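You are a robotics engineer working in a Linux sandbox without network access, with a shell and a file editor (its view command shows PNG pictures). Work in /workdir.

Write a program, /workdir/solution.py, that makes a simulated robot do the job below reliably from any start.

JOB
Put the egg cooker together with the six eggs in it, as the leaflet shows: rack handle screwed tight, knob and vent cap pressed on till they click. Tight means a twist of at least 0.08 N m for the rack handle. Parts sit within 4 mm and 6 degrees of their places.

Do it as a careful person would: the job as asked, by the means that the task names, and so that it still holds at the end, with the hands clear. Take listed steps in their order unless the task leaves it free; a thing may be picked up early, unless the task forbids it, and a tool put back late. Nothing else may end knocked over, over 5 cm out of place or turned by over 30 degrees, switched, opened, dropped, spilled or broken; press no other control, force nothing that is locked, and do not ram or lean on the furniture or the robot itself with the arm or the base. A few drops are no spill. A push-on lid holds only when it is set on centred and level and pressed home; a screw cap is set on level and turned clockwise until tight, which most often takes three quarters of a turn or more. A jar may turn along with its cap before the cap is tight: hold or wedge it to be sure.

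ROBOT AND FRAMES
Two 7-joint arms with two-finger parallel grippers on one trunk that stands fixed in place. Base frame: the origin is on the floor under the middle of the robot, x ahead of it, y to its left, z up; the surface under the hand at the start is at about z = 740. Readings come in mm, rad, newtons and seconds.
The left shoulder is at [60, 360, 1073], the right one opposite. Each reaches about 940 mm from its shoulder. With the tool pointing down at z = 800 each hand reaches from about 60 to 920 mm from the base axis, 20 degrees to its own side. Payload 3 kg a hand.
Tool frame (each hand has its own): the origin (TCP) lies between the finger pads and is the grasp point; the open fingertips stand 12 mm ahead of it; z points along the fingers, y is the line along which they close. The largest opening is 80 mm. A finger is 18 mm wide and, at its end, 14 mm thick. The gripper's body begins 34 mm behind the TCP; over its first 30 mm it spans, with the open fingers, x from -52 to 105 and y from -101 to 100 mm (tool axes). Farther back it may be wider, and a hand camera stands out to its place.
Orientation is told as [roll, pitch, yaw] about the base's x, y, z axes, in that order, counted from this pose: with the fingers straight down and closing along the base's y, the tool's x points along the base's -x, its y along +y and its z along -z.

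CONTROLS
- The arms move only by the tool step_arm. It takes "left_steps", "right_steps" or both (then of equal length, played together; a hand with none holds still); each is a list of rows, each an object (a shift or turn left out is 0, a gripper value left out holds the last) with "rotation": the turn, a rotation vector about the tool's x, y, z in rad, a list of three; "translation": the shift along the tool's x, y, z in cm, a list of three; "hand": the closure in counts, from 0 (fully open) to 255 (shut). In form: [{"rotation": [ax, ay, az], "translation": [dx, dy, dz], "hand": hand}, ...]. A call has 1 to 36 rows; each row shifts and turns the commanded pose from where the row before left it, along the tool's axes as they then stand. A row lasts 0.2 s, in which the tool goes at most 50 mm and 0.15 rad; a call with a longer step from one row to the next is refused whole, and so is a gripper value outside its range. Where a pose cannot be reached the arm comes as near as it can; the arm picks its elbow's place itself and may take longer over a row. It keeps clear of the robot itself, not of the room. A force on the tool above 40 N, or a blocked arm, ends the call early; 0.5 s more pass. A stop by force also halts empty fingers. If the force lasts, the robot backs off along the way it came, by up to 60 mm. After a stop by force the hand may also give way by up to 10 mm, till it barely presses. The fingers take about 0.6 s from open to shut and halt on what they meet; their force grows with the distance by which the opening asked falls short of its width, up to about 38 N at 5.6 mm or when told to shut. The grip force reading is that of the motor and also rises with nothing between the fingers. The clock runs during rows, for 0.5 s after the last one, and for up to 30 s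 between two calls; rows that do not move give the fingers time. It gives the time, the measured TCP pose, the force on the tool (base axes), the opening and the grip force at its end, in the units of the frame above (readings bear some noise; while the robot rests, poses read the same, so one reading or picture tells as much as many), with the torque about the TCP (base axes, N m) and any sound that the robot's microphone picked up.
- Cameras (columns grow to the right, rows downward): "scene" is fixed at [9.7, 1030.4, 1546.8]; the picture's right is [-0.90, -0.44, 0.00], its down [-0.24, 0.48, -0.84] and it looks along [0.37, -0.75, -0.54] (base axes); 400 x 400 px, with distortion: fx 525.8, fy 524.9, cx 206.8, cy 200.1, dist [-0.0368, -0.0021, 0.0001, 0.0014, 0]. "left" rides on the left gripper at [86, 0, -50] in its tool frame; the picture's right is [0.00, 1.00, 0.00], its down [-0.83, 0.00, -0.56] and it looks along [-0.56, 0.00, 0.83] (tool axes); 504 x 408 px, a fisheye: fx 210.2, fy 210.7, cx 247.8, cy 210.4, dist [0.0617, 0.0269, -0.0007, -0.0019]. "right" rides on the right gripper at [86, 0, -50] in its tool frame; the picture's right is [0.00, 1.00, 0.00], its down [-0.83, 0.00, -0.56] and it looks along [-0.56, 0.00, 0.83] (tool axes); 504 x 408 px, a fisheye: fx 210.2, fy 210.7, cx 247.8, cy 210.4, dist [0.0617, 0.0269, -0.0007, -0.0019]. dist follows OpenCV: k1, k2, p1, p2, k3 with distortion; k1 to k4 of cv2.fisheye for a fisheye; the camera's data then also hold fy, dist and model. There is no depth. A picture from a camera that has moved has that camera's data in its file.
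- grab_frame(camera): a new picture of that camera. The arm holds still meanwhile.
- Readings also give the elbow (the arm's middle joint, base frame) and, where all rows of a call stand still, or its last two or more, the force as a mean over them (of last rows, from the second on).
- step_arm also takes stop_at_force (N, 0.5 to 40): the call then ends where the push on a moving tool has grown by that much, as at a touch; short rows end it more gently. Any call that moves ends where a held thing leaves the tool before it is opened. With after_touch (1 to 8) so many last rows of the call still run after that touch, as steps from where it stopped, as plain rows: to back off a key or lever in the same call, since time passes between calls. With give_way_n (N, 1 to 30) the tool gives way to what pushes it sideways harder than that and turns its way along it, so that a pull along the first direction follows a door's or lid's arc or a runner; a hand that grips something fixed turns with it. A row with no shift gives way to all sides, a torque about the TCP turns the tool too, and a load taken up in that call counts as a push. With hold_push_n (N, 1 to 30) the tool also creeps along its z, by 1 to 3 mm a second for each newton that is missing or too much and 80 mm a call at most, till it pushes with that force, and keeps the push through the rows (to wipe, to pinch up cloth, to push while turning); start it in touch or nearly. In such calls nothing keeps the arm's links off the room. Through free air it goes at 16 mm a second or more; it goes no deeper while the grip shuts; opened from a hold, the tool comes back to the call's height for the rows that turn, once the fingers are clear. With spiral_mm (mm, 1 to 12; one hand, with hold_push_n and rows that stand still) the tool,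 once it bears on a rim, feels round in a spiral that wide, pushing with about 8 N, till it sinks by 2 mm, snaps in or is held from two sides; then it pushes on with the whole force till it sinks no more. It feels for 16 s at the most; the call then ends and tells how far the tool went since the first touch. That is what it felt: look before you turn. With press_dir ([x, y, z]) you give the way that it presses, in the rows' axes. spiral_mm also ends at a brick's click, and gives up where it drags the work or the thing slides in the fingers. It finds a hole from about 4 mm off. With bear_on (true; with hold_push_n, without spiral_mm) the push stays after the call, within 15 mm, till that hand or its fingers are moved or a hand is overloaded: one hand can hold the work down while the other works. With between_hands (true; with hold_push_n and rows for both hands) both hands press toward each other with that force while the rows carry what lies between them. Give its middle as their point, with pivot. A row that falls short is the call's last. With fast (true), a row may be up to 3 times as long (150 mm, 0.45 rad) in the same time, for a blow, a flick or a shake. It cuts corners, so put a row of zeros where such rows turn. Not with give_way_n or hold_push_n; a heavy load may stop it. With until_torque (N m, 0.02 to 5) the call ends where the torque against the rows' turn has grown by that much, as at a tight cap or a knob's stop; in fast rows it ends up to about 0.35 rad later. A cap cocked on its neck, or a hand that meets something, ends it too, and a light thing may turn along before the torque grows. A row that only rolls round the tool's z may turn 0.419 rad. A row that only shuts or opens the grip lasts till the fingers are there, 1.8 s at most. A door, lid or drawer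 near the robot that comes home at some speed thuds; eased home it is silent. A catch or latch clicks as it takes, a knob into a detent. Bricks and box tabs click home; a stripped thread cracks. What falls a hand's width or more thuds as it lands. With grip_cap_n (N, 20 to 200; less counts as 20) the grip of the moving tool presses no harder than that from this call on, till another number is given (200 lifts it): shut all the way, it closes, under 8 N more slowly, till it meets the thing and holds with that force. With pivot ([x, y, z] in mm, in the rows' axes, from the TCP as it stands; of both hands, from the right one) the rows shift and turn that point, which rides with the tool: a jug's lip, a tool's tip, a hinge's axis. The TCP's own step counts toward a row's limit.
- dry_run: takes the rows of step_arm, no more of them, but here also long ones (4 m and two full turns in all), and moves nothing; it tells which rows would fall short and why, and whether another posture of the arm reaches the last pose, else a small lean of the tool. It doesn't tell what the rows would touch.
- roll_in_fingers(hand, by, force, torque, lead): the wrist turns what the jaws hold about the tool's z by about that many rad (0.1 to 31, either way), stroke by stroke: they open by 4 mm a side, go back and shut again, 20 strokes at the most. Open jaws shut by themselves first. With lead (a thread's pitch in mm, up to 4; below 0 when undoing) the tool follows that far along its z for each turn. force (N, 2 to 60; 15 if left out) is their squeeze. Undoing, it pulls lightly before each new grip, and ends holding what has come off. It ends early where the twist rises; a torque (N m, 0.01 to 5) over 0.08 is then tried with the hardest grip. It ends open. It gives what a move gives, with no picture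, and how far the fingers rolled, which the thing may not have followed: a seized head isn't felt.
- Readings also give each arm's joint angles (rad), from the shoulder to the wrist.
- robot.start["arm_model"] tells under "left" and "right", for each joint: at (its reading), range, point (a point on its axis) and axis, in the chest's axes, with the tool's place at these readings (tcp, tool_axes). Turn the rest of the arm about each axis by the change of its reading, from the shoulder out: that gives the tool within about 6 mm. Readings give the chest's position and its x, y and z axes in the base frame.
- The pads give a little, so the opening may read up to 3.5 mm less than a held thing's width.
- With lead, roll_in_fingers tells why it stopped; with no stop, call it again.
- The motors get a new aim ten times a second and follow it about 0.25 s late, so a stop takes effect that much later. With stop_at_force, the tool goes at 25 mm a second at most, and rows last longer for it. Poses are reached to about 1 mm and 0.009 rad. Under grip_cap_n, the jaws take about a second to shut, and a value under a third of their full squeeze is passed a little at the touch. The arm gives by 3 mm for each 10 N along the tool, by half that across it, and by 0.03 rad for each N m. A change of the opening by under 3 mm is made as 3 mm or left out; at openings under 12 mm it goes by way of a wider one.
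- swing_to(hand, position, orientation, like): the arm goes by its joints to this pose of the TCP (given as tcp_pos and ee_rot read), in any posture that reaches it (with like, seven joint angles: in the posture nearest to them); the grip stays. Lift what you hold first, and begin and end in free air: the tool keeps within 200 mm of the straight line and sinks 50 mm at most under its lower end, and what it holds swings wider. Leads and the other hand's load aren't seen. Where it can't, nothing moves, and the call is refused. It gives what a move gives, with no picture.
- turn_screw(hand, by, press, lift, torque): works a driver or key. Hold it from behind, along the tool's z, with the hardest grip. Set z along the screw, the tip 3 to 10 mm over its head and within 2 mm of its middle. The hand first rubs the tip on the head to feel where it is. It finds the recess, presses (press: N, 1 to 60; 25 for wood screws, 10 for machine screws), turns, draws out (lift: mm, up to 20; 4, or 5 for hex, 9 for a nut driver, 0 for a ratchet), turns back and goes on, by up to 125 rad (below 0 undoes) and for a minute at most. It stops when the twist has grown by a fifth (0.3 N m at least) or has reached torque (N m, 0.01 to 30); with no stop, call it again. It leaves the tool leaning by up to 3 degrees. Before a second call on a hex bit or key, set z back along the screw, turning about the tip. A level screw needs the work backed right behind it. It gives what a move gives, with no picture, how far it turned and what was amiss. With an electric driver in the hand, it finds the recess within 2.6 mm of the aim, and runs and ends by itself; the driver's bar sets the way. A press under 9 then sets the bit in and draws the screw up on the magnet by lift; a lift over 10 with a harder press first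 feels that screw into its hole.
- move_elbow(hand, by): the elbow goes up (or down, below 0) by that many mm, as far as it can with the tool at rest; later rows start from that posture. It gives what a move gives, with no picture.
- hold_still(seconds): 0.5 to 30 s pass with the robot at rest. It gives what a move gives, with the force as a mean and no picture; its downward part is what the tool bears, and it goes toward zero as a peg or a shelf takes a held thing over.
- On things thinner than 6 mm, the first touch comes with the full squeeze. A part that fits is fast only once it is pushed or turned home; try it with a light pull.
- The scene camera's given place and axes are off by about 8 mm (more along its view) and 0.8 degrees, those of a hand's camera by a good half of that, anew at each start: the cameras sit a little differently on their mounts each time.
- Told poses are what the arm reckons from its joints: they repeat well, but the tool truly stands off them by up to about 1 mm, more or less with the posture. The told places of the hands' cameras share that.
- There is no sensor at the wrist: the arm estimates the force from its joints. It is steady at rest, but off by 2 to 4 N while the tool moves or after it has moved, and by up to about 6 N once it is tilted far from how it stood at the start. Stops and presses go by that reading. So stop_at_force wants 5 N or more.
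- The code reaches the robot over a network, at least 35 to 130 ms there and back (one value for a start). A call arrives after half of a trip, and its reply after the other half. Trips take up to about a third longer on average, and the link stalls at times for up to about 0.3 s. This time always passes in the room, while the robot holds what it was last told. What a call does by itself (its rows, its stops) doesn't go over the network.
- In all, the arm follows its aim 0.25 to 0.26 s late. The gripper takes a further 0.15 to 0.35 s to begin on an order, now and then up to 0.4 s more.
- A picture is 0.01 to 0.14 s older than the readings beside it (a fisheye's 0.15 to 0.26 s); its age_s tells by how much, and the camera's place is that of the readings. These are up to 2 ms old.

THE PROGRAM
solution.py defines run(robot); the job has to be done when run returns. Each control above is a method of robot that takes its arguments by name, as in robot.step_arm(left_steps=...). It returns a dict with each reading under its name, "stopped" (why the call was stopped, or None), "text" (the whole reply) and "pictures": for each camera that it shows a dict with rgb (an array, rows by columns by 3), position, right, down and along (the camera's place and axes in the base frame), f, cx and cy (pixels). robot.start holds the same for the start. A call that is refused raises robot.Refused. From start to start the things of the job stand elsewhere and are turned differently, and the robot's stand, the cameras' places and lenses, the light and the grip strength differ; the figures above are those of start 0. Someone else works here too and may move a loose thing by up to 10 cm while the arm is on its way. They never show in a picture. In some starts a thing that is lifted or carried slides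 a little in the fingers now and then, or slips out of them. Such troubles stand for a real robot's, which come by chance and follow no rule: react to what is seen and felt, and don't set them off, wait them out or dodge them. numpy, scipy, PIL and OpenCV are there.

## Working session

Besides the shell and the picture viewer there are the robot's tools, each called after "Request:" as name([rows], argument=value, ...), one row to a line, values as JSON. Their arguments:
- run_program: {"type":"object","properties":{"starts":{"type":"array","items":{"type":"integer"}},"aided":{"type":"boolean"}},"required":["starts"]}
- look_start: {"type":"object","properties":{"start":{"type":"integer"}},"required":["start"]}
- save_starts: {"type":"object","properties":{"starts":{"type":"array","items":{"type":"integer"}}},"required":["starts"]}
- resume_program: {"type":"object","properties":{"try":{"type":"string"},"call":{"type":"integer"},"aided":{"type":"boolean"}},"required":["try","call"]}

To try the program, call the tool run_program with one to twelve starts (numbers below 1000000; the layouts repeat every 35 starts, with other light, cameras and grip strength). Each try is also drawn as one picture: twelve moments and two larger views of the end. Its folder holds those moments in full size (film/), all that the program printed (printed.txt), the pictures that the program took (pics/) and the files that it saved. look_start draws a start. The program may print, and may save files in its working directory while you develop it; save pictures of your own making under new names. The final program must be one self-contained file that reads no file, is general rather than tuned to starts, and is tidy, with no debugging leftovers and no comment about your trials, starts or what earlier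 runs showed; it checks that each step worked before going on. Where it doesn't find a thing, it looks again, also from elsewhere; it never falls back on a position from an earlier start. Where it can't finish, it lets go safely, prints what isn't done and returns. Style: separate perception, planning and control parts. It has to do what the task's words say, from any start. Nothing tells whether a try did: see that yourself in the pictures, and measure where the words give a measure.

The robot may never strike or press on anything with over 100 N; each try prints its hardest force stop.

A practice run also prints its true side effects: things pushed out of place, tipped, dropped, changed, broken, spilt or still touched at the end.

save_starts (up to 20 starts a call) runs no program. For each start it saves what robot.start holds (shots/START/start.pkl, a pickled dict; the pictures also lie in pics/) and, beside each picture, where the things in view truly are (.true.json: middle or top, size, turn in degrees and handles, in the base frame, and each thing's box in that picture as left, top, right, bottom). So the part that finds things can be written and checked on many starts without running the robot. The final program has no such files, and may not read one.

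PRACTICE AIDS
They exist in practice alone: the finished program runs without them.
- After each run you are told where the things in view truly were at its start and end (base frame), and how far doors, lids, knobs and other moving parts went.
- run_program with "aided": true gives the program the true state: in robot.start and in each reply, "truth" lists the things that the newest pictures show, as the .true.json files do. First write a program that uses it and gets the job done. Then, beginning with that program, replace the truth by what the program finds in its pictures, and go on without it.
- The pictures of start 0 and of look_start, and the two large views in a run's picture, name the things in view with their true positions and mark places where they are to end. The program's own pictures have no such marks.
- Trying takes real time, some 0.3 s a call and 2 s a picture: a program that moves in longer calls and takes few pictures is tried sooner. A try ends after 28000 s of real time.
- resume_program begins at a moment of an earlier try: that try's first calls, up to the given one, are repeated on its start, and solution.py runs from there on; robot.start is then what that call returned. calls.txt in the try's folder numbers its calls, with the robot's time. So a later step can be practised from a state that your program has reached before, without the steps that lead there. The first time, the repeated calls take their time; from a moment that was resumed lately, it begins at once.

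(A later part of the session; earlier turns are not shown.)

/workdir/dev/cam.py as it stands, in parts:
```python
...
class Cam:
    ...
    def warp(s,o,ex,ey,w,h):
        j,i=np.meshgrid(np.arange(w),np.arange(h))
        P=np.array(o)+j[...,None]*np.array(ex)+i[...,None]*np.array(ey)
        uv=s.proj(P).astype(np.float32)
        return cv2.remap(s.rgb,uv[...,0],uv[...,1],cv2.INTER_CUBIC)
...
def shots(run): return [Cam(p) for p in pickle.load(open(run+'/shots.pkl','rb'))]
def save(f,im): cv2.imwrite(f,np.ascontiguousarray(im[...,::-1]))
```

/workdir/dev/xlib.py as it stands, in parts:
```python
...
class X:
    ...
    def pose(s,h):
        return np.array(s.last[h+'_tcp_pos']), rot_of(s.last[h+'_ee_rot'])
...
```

View /workdir/v/b.png

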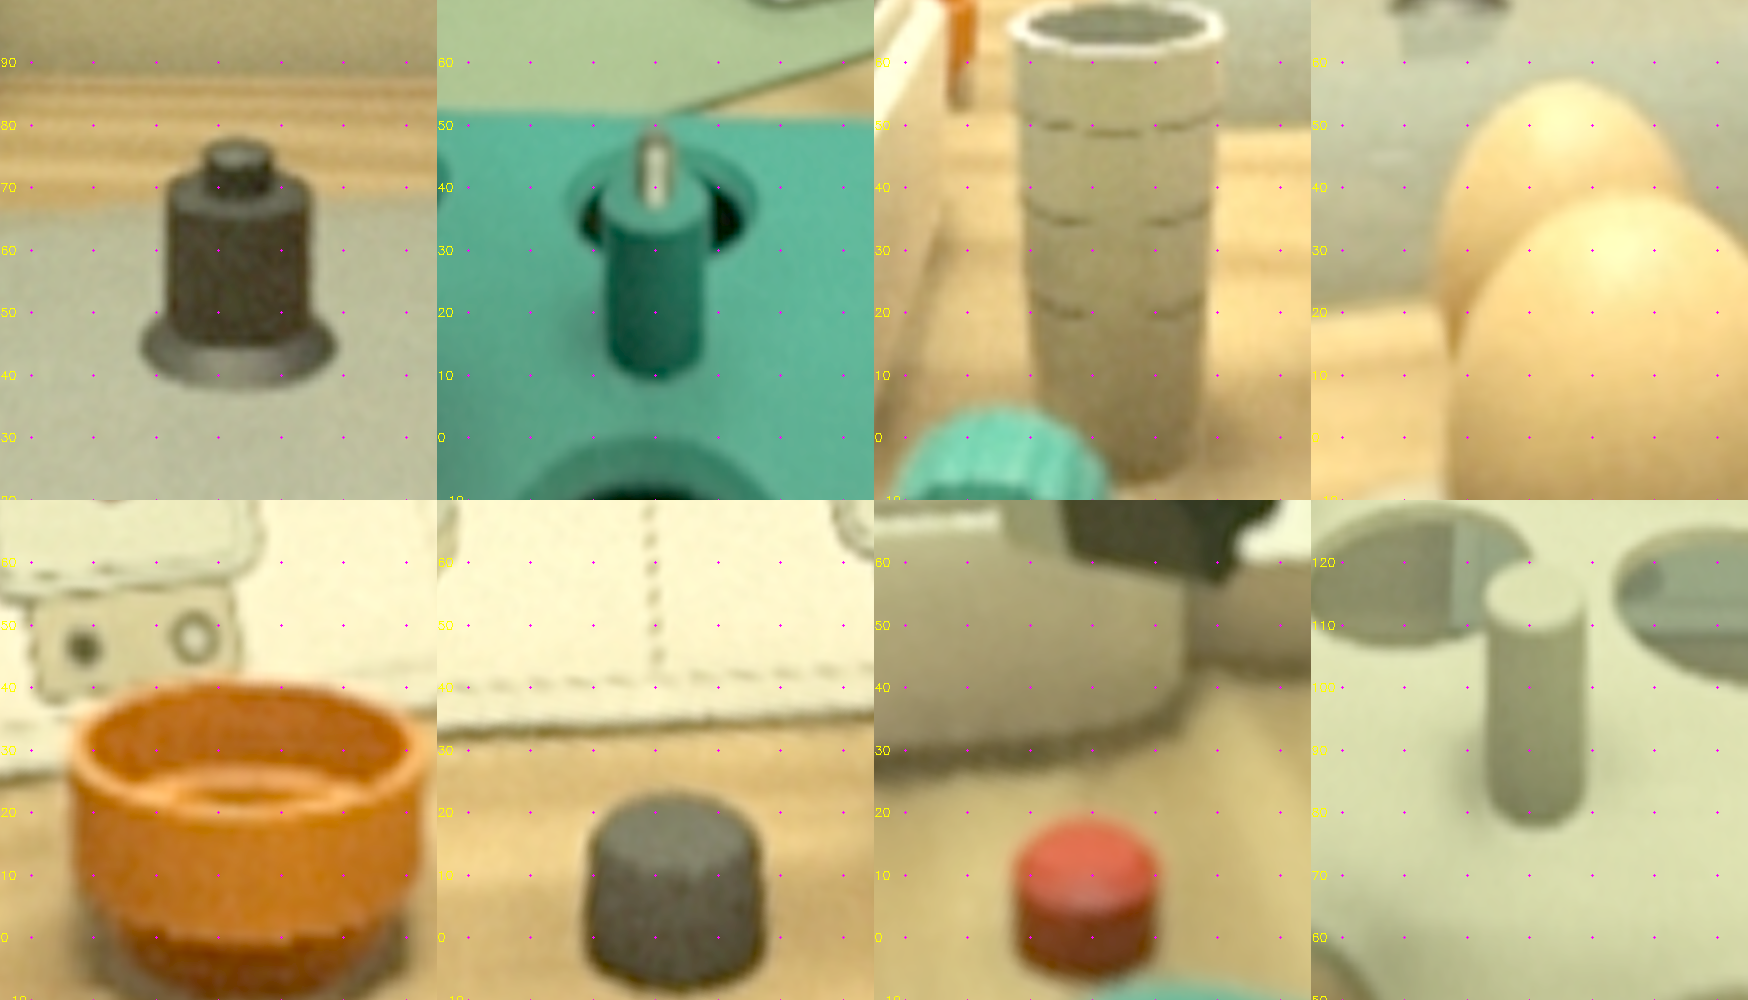

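View /workdir/v/a.png

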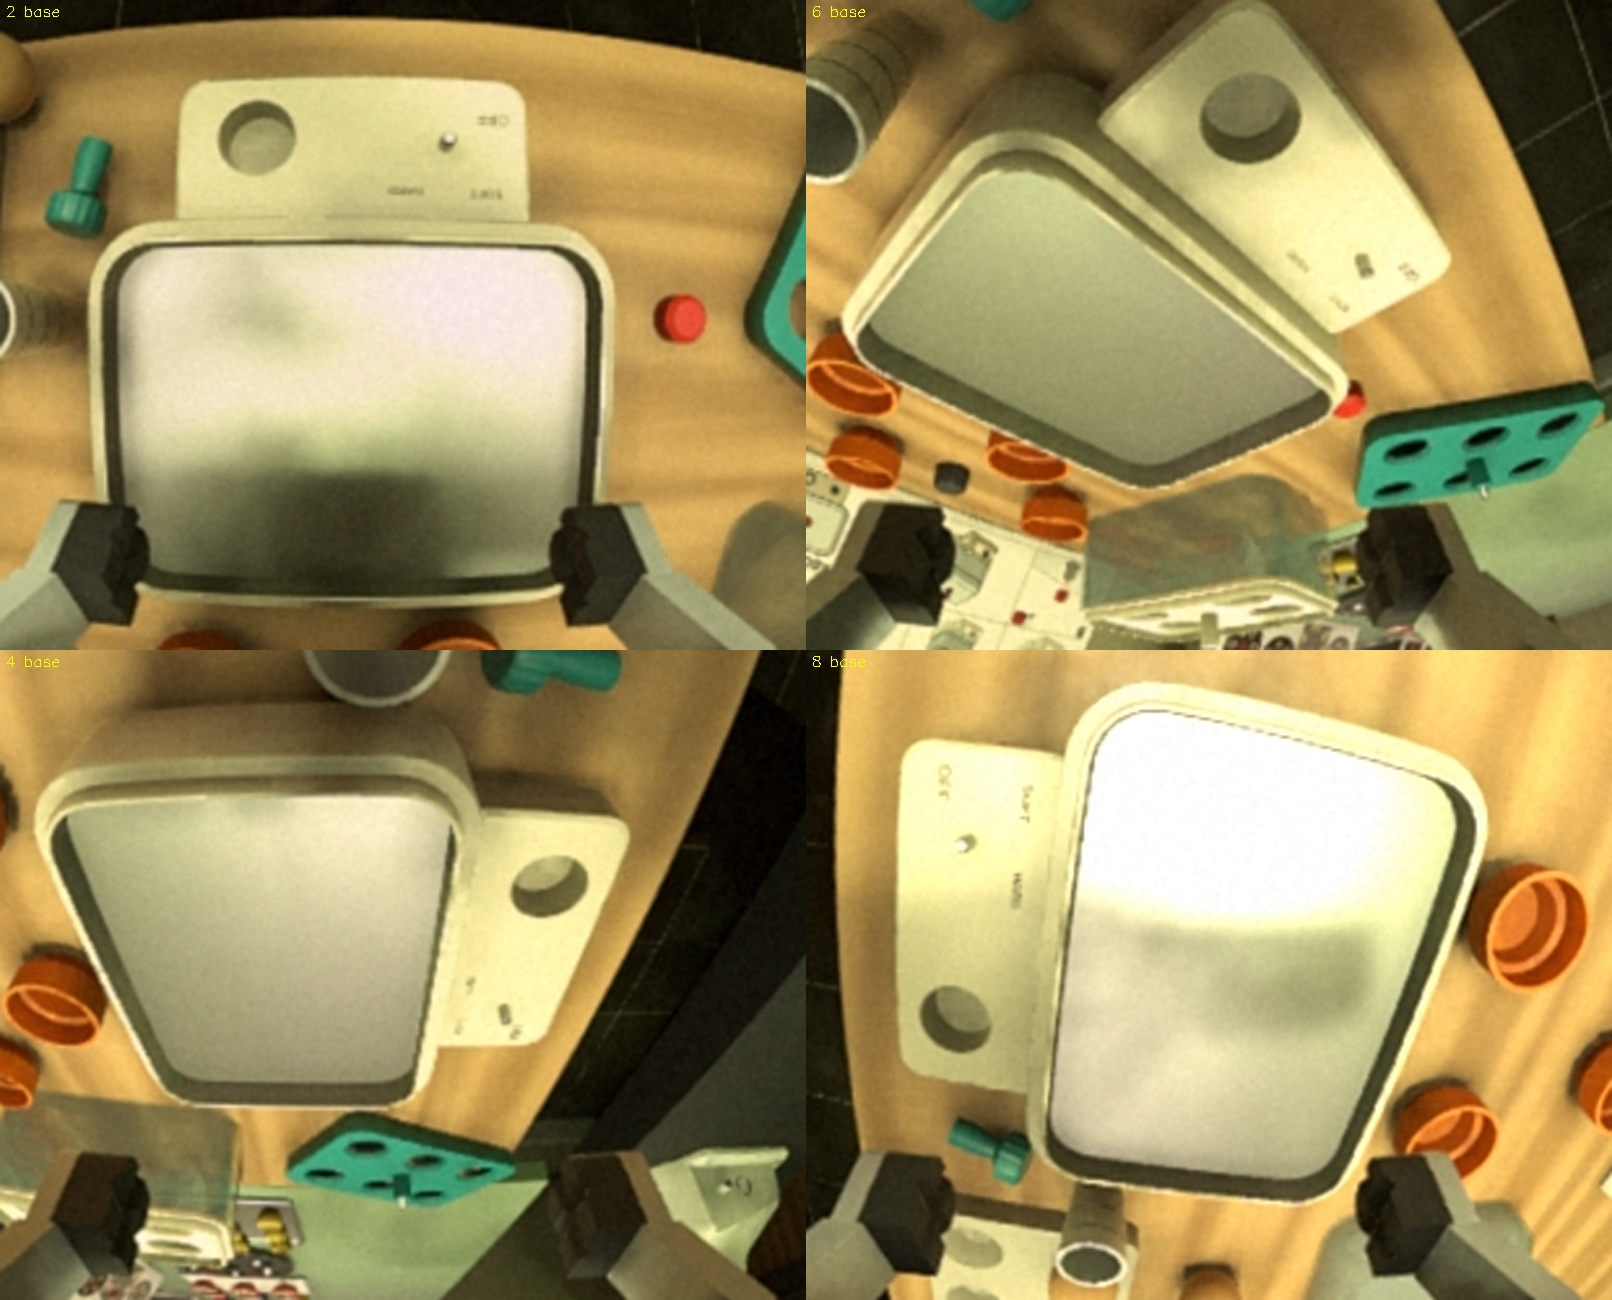

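```bash
mkdir -p /workdir/src; cd /workdir; cat > src/a_head.py <<'E'
"""Assembles the egg cooker as its leaflet shows.

Order of work: beaker and timer knob, rack, rack handle, six eggs, upper tier,
four poaching cups, lid, vent cap.  Lengths are in mm, angles in rad.

The file has five parts: geometry (poses and shapes), perception (finding parts
in the hand cameras' pictures), planning (reach and clearance), control (moving
one arm) and the job itself.
"""
import math

import cv2
import numpy as np
from scipy import ndimage
from scipy.spatial.transform import Rotation

E
cat > src/b_geom.py <<'E'

# =============================================================================
# Geometry
# =============================================================================

UP = np.array([0.0, 0.0, 1.0])


def unit(v):
    v = np.asarray(v, float)
    return v / (np.linalg.norm(v, axis=-1, keepdims=True) + 1e-12)


def turn(vector):
    """Rotation matrix of a rotation vector."""
    return cv2.Rodrigues(np.asarray(vector, float))[0]


def turn_vector(matrix):
    return Rotation.from_matrix(matrix).as_rotvec()


def about_z(angle):
    return turn(UP * angle)


def swing_between(a, b):
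    """The smallest rotation that takes direction a to direction b."""
    normal = np.cross(a, b)
    size = np.linalg.norm(normal)
    if size < 1e-9:
        normal = np.cross(a, [1.0, 0.0, 0.0] if abs(a[0]) < 0.9 else [0.0, 1.0, 0.0])
    return turn(unit(normal) * math.atan2(size, np.dot(a, b)))


def wrap(angle, period=2 * math.pi):
    return (angle + period / 2) % period - period / 2


class Pose:
    """A place and a rotation; a @ b chains two poses."""

    def __init__(self, p=(0.0, 0.0, 0.0), R=None):
        self.p = np.array(p, float)
        self.R = np.eye(3) if R is None else np.array(R, float)

    @staticmethod
    def flat(x, y, z, yaw=0.0):
        return Pose([x, y, z], about_z(yaw))

    def __matmul__(self, other):
        return Pose(self.p + self.R @ other.p, self.R @ other.R)

    def inverse(self):
        return Pose(-self.R.T @ self.p, self.R.T)

    def to_world(self, points):
        return np.asarray(points, float) @ self.R.T + self.p

    def to_local(self, points):
        return (np.asarray(points, float) - self.p) @ self.R

    def shifted(self, offset):
        return Pose(self.p + offset, self.R)

    def raised(self, height):
        return self.shifted(UP * height)

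    def turned(self, matrix, pivot):
        return Pose(pivot + matrix @ (self.p - pivot), matrix @ self.R)

    @property
    def axis(self):
        return self.R[:, 2]

    @property
    def tilt(self):
        return math.acos(np.clip(self.R[2, 2], -1, 1))

    @property
    def yaw(self):
        return math.atan2(self.R[1, 0] - self.R[0, 1], self.R[0, 0] + self.R[1, 1])


# Colour cues, as weights on the logarithms of red, green and blue.  An edge's
# cue says in which way its inner side differs from its outer side.
ANY = np.zeros(3)
BRIGHT = np.array([1.0, 1.0, 1.0]) / 3
TEAL = np.array([-1.0, 0.7, 0.3])
RED = np.array([1.0, -1.0, 0.0])
PALE = np.array([-1.0, 0.0, 1.0])


class Loop:
    """A level edge with the form of a rounded rectangle or a circle."""

    def __init__(self, half, corner, z, cue, at=(0.0, 0.0), keep=None, spacing=4.0):
        hx, hy = (half, half) if np.isscalar(half) else half
        points, normals = [], []
        arc_count = max(4, round(corner * math.pi / 2 / spacing))
        for quarter, (sx, sy) in enumerate(((1, 1), (-1, 1), (-1, -1), (1, -1))):
            angles = (quarter + (np.arange(arc_count) + 0.5) / arc_count) * math.pi / 2
            out = np.stack([np.cos(angles), np.sin(angles)], 1)
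            centre = np.array([sx * (hx - corner), sy * (hy - corner)])
            points.append(centre + corner * out)
            normals.append(out)
            following = centre * ((-1, 1) if quarter % 2 == 0 else (1, -1))
            count = round(np.linalg.norm(following - centre) / spacing)
            side = np.array([-math.sin(quarter * math.pi / 2), math.cos(quarter * math.pi / 2)])
            shares = (np.arange(count)[:, None] + 0.5) / max(count, 1)
            points.append(centre + shares * (following - centre) + corner * side)
            normals.append(np.tile(side, (count, 1)))
        points, normals = np.concatenate(points) + at, np.concatenate(normals)
        if keep:
            normals, points = normals[keep(points)], points[keep(points)]
        self.points = np.column_stack([points, np.full(len(points), z)])
        self.normals = np.column_stack([normals, np.zeros(len(points))])
        self.z, self.cue = z, cue


def circle(radius, z, cue, at=(0.0, 0.0)):
    return Loop(radius, radius, z, cue, at, spacing=3.0)


class Prism:
    """An upright solid on a rounded rectangle."""

    def __init__(self, half, corner, z0, z1, at=(0.0, 0.0)):
        self.half, self.corner, self.at = np.broadcast_to(half, 2), corner, np.array(at)
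        self.z0, self.z1 = z0, z1

    def distance(self, points):
        q = np.abs(points[..., :2] - self.at) - self.half + self.corner
        side = (np.hypot(np.maximum(q[..., 0], 0), np.maximum(q[..., 1], 0))
                + np.minimum(q.max(-1), 0) - self.corner)
        end = np.maximum(self.z0 - points[..., 2], points[..., 2] - self.z1)
        return np.hypot(np.maximum(side, 0), np.maximum(end, 0)) + np.minimum(np.maximum(side, end), 0)

    def surface(self, spacing):
        """Points that cover the solid's skin."""
        levels = np.linspace(self.z0, self.z1, math.ceil((self.z1 - self.z0) / spacing) + 1)
        grids = [np.linspace(-h, h, math.ceil(2 * h / spacing) + 1) for h in self.half]
        x, y = (g.ravel() for g in np.meshgrid(*grids))
        rim = (np.abs(x) == self.half[0]) | (np.abs(y) == self.half[1])
        flat = np.column_stack([x, y])
        core = np.clip(flat, self.corner - self.half, self.half - self.corner)
        reach = np.linalg.norm(flat - core, axis=1, keepdims=True)
        flat = core + unit(flat - core) * np.minimum(reach, self.corner) + self.at
        layers = [flat if z in (self.z0, self.z1) else flat[rim] for z in levels]
        return np.concatenate([np.column_stack([f, np.full(len(f), z)]) for f, z in zip(layers, levels)])


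class Lathe:
    """A solid of revolution, from (radius, height) pairs that go upward."""

    def __init__(self, profile, cue=None, at=(0.0, 0.0)):
        self.profile = np.array([(0, profile[0][1]), *profile, (0, profile[-1][1])], float)
        self.cue, self.at = cue, np.array([*at, 0.0])
        self.steps = np.diff(self.profile, axis=0)
        self.faces = unit(self.steps[:, ::-1] * (1, -1))
        self.z0, self.z1 = self.profile[0, 1], self.profile[-1, 1]

    def radius_at(self, z):
        return np.interp(z, self.profile[1:-1, 1], self.profile[1:-1, 0], left=0, right=0)

    def distance(self, points):
        r = np.hypot(points[..., 0] - self.at[0], points[..., 1] - self.at[1])
        z = points[..., 2]
        nearest = np.full(r.shape, np.inf)
        for (r0, z0), (dr, dz) in zip(self.profile, self.steps):
            share = np.clip(((r - r0) * dr + (z - z0) * dz) / (dr * dr + dz * dz), 0, 1)
            nearest = np.minimum(nearest, (r - r0 - share * dr) ** 2 + (z - z0 - share * dz) ** 2)
        return np.sqrt(nearest) * np.where(r < self.radius_at(z), -1, 1)

    def _along_profile(self, spacing):
        """Points on the profile and the profile's normals there."""
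        counts = np.maximum(1, np.round(np.linalg.norm(self.steps, axis=1) / spacing)).astype(int)
        index = np.repeat(np.arange(len(counts)), counts)
        shares = np.concatenate([(np.arange(n) + 0.5) / n for n in counts])
        return self.profile[index] + shares[:, None] * self.steps[index], self.faces[index]

    def surface(self, spacing):
        rings = np.concatenate([self._along_profile(spacing)[0], self.profile])
        return self.at + np.concatenate([circle(max(r, 0.1), z, ANY).points[::2] for r, z in rings])

    def outline(self, eye):
        """Points of the outline as seen from eye, with their outward normals."""
        eye = eye - self.at
        reach, bearing = math.hypot(eye[0], eye[1]) + 1e-6, math.atan2(eye[1], eye[0])
        rz, normal = self._along_profile(2.5)
        cosine = (rz[:, 0] - normal[:, 1] * (eye[2] - rz[:, 1]) / np.maximum(normal[:, 0], 1e-6)) / reach
        seen = np.abs(cosine) < 0.98
        angles = bearing + np.concatenate([np.arccos(cosine[seen]), -np.arccos(cosine[seen])])
        rz, normal = np.tile(rz[seen], (2, 1)), np.tile(normal[seen], (2, 1))

        def revolve(pairs, angles):
            return np.column_stack([pairs[:, 0] * np.cos(angles), pairs[:, 0] * np.sin(angles), pairs[:, 1]])

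        points, normals = [revolve(rz, angles)], [revolve(normal, angles)]
        for (r, z), below, above in zip(self.profile[1:-1], self.faces[:-1], self.faces[1:]):
            if below[0] * above[1] - below[1] * above[0] <= 0:
                continue
            angles = bearing + np.linspace(0, 2 * math.pi, max(12, round(2.5 * r)), endpoint=False)
            facing = [n[0] * (reach * np.cos(angles - bearing) - r) + n[1] * (eye[2] - z) for n in (below, above)]
            edge = facing[0] * facing[1] < 0
            blend = np.abs(facing[1][edge, None]) * below + np.abs(facing[0][edge, None]) * above
            points.append(revolve(np.tile((r, z), (edge.sum(), 1)), angles[edge]))
            normals.append(revolve(unit(blend), angles[edge]))
        return np.concatenate(points) + self.at, np.concatenate(normals)


class Shape:
    """A part's solids and visible edges; the origin is the middle of its foot."""

    def __init__(self, name, solids, loops=(), symmetry=0):
        self.name, self.solids, self.loops = name, solids, loops
        self.symmetry = symmetry  # smallest turn that leaves it alike; 0 for a round part
        self.skin = np.concatenate([s.surface(6.0) for s in solids])
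        self.height = max(s.z1 for s in solids)
        self.middle = UP * self.height / 2
        self.radius = np.hypot(self.skin[:, 0], self.skin[:, 1]).max()
        self.reach = np.linalg.norm(self.skin - self.middle, axis=1).max()

    def distance(self, points):
        return np.min([s.distance(points) for s in self.solids], axis=0)

    def edges(self, eye):
        """Edge points, their tangents, outward normals and cues, as seen from eye."""
        parts = [(l.points, np.cross(UP, l.normals), l.normals, l.cue) for l in self.loops if eye[2] > l.z]
        for solid in self.solids:
            if isinstance(solid, Lathe) and solid.cue is not None:
                points, normals = solid.outline(eye)
                parts.append((points, unit(np.cross(normals, eye - points)), normals, solid.cue))
        if not parts:
            return (np.zeros((0, 3)),) * 4
        cues = np.concatenate([np.tile(part[3], (len(part[0]), 1)) for part in parts])
        return (*(np.concatenate([part[i] for part in parts]) for i in range(3)), cues)


class Part:
    """A shape at a pose in the base frame."""

    def __init__(self, shape, pose):
        self.shape, self.pose = shape, pose

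    @property
    def middle(self):
        return self.pose.to_world(self.shape.middle)

    def distance(self, points):
        """Distance of points from the part; only a lower bound for far points."""
        result = np.linalg.norm(points - self.middle, axis=-1) - self.shape.reach
        near = result < 30
        if near.any():
            result[near] = self.shape.distance(self.pose.to_local(points[near]))
        return result
E
cat > dev/t.py <<'E'
import sys; sys.path.insert(0,'dev')
from cam import *
A=shots('runs/004_start0'); B=shots('runs/005_start0')
def top(c,p,yaw,half=(115,115),s=0.3):
    a=np.radians(yaw); ex=np.array([np.cos(a),np.sin(a),0]); ey=np.array([-np.sin(a),np.cos(a),0])
    im=c.warp(np.array(p)-ex*half[0]+ey*half[1],ex*s,-ey*s,int(2*half[0]/s),int(2*half[1]/s))
    for v in range(-110,111,10):
        for w in range(-110,111,10): cv2.circle(im,(int((v+half[0])/s),int((half[1]-w)/s)),2 if v%50==0 and w%50==0 else 1,(255,0,255),-1)
    return im
ims=[top(B[20],[400,242,755],-32+90),top(A[13],[647,210,826],172+90),top(B[13],[675,-305,784],9),top(B[2],[447,-60,770],0)]
save('v/a.png',np.vstack([np.hstack(ims[:2]),np.hstack(ims[2:])]))
E
python3 dev/t.py
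```

```text
(no output)
```

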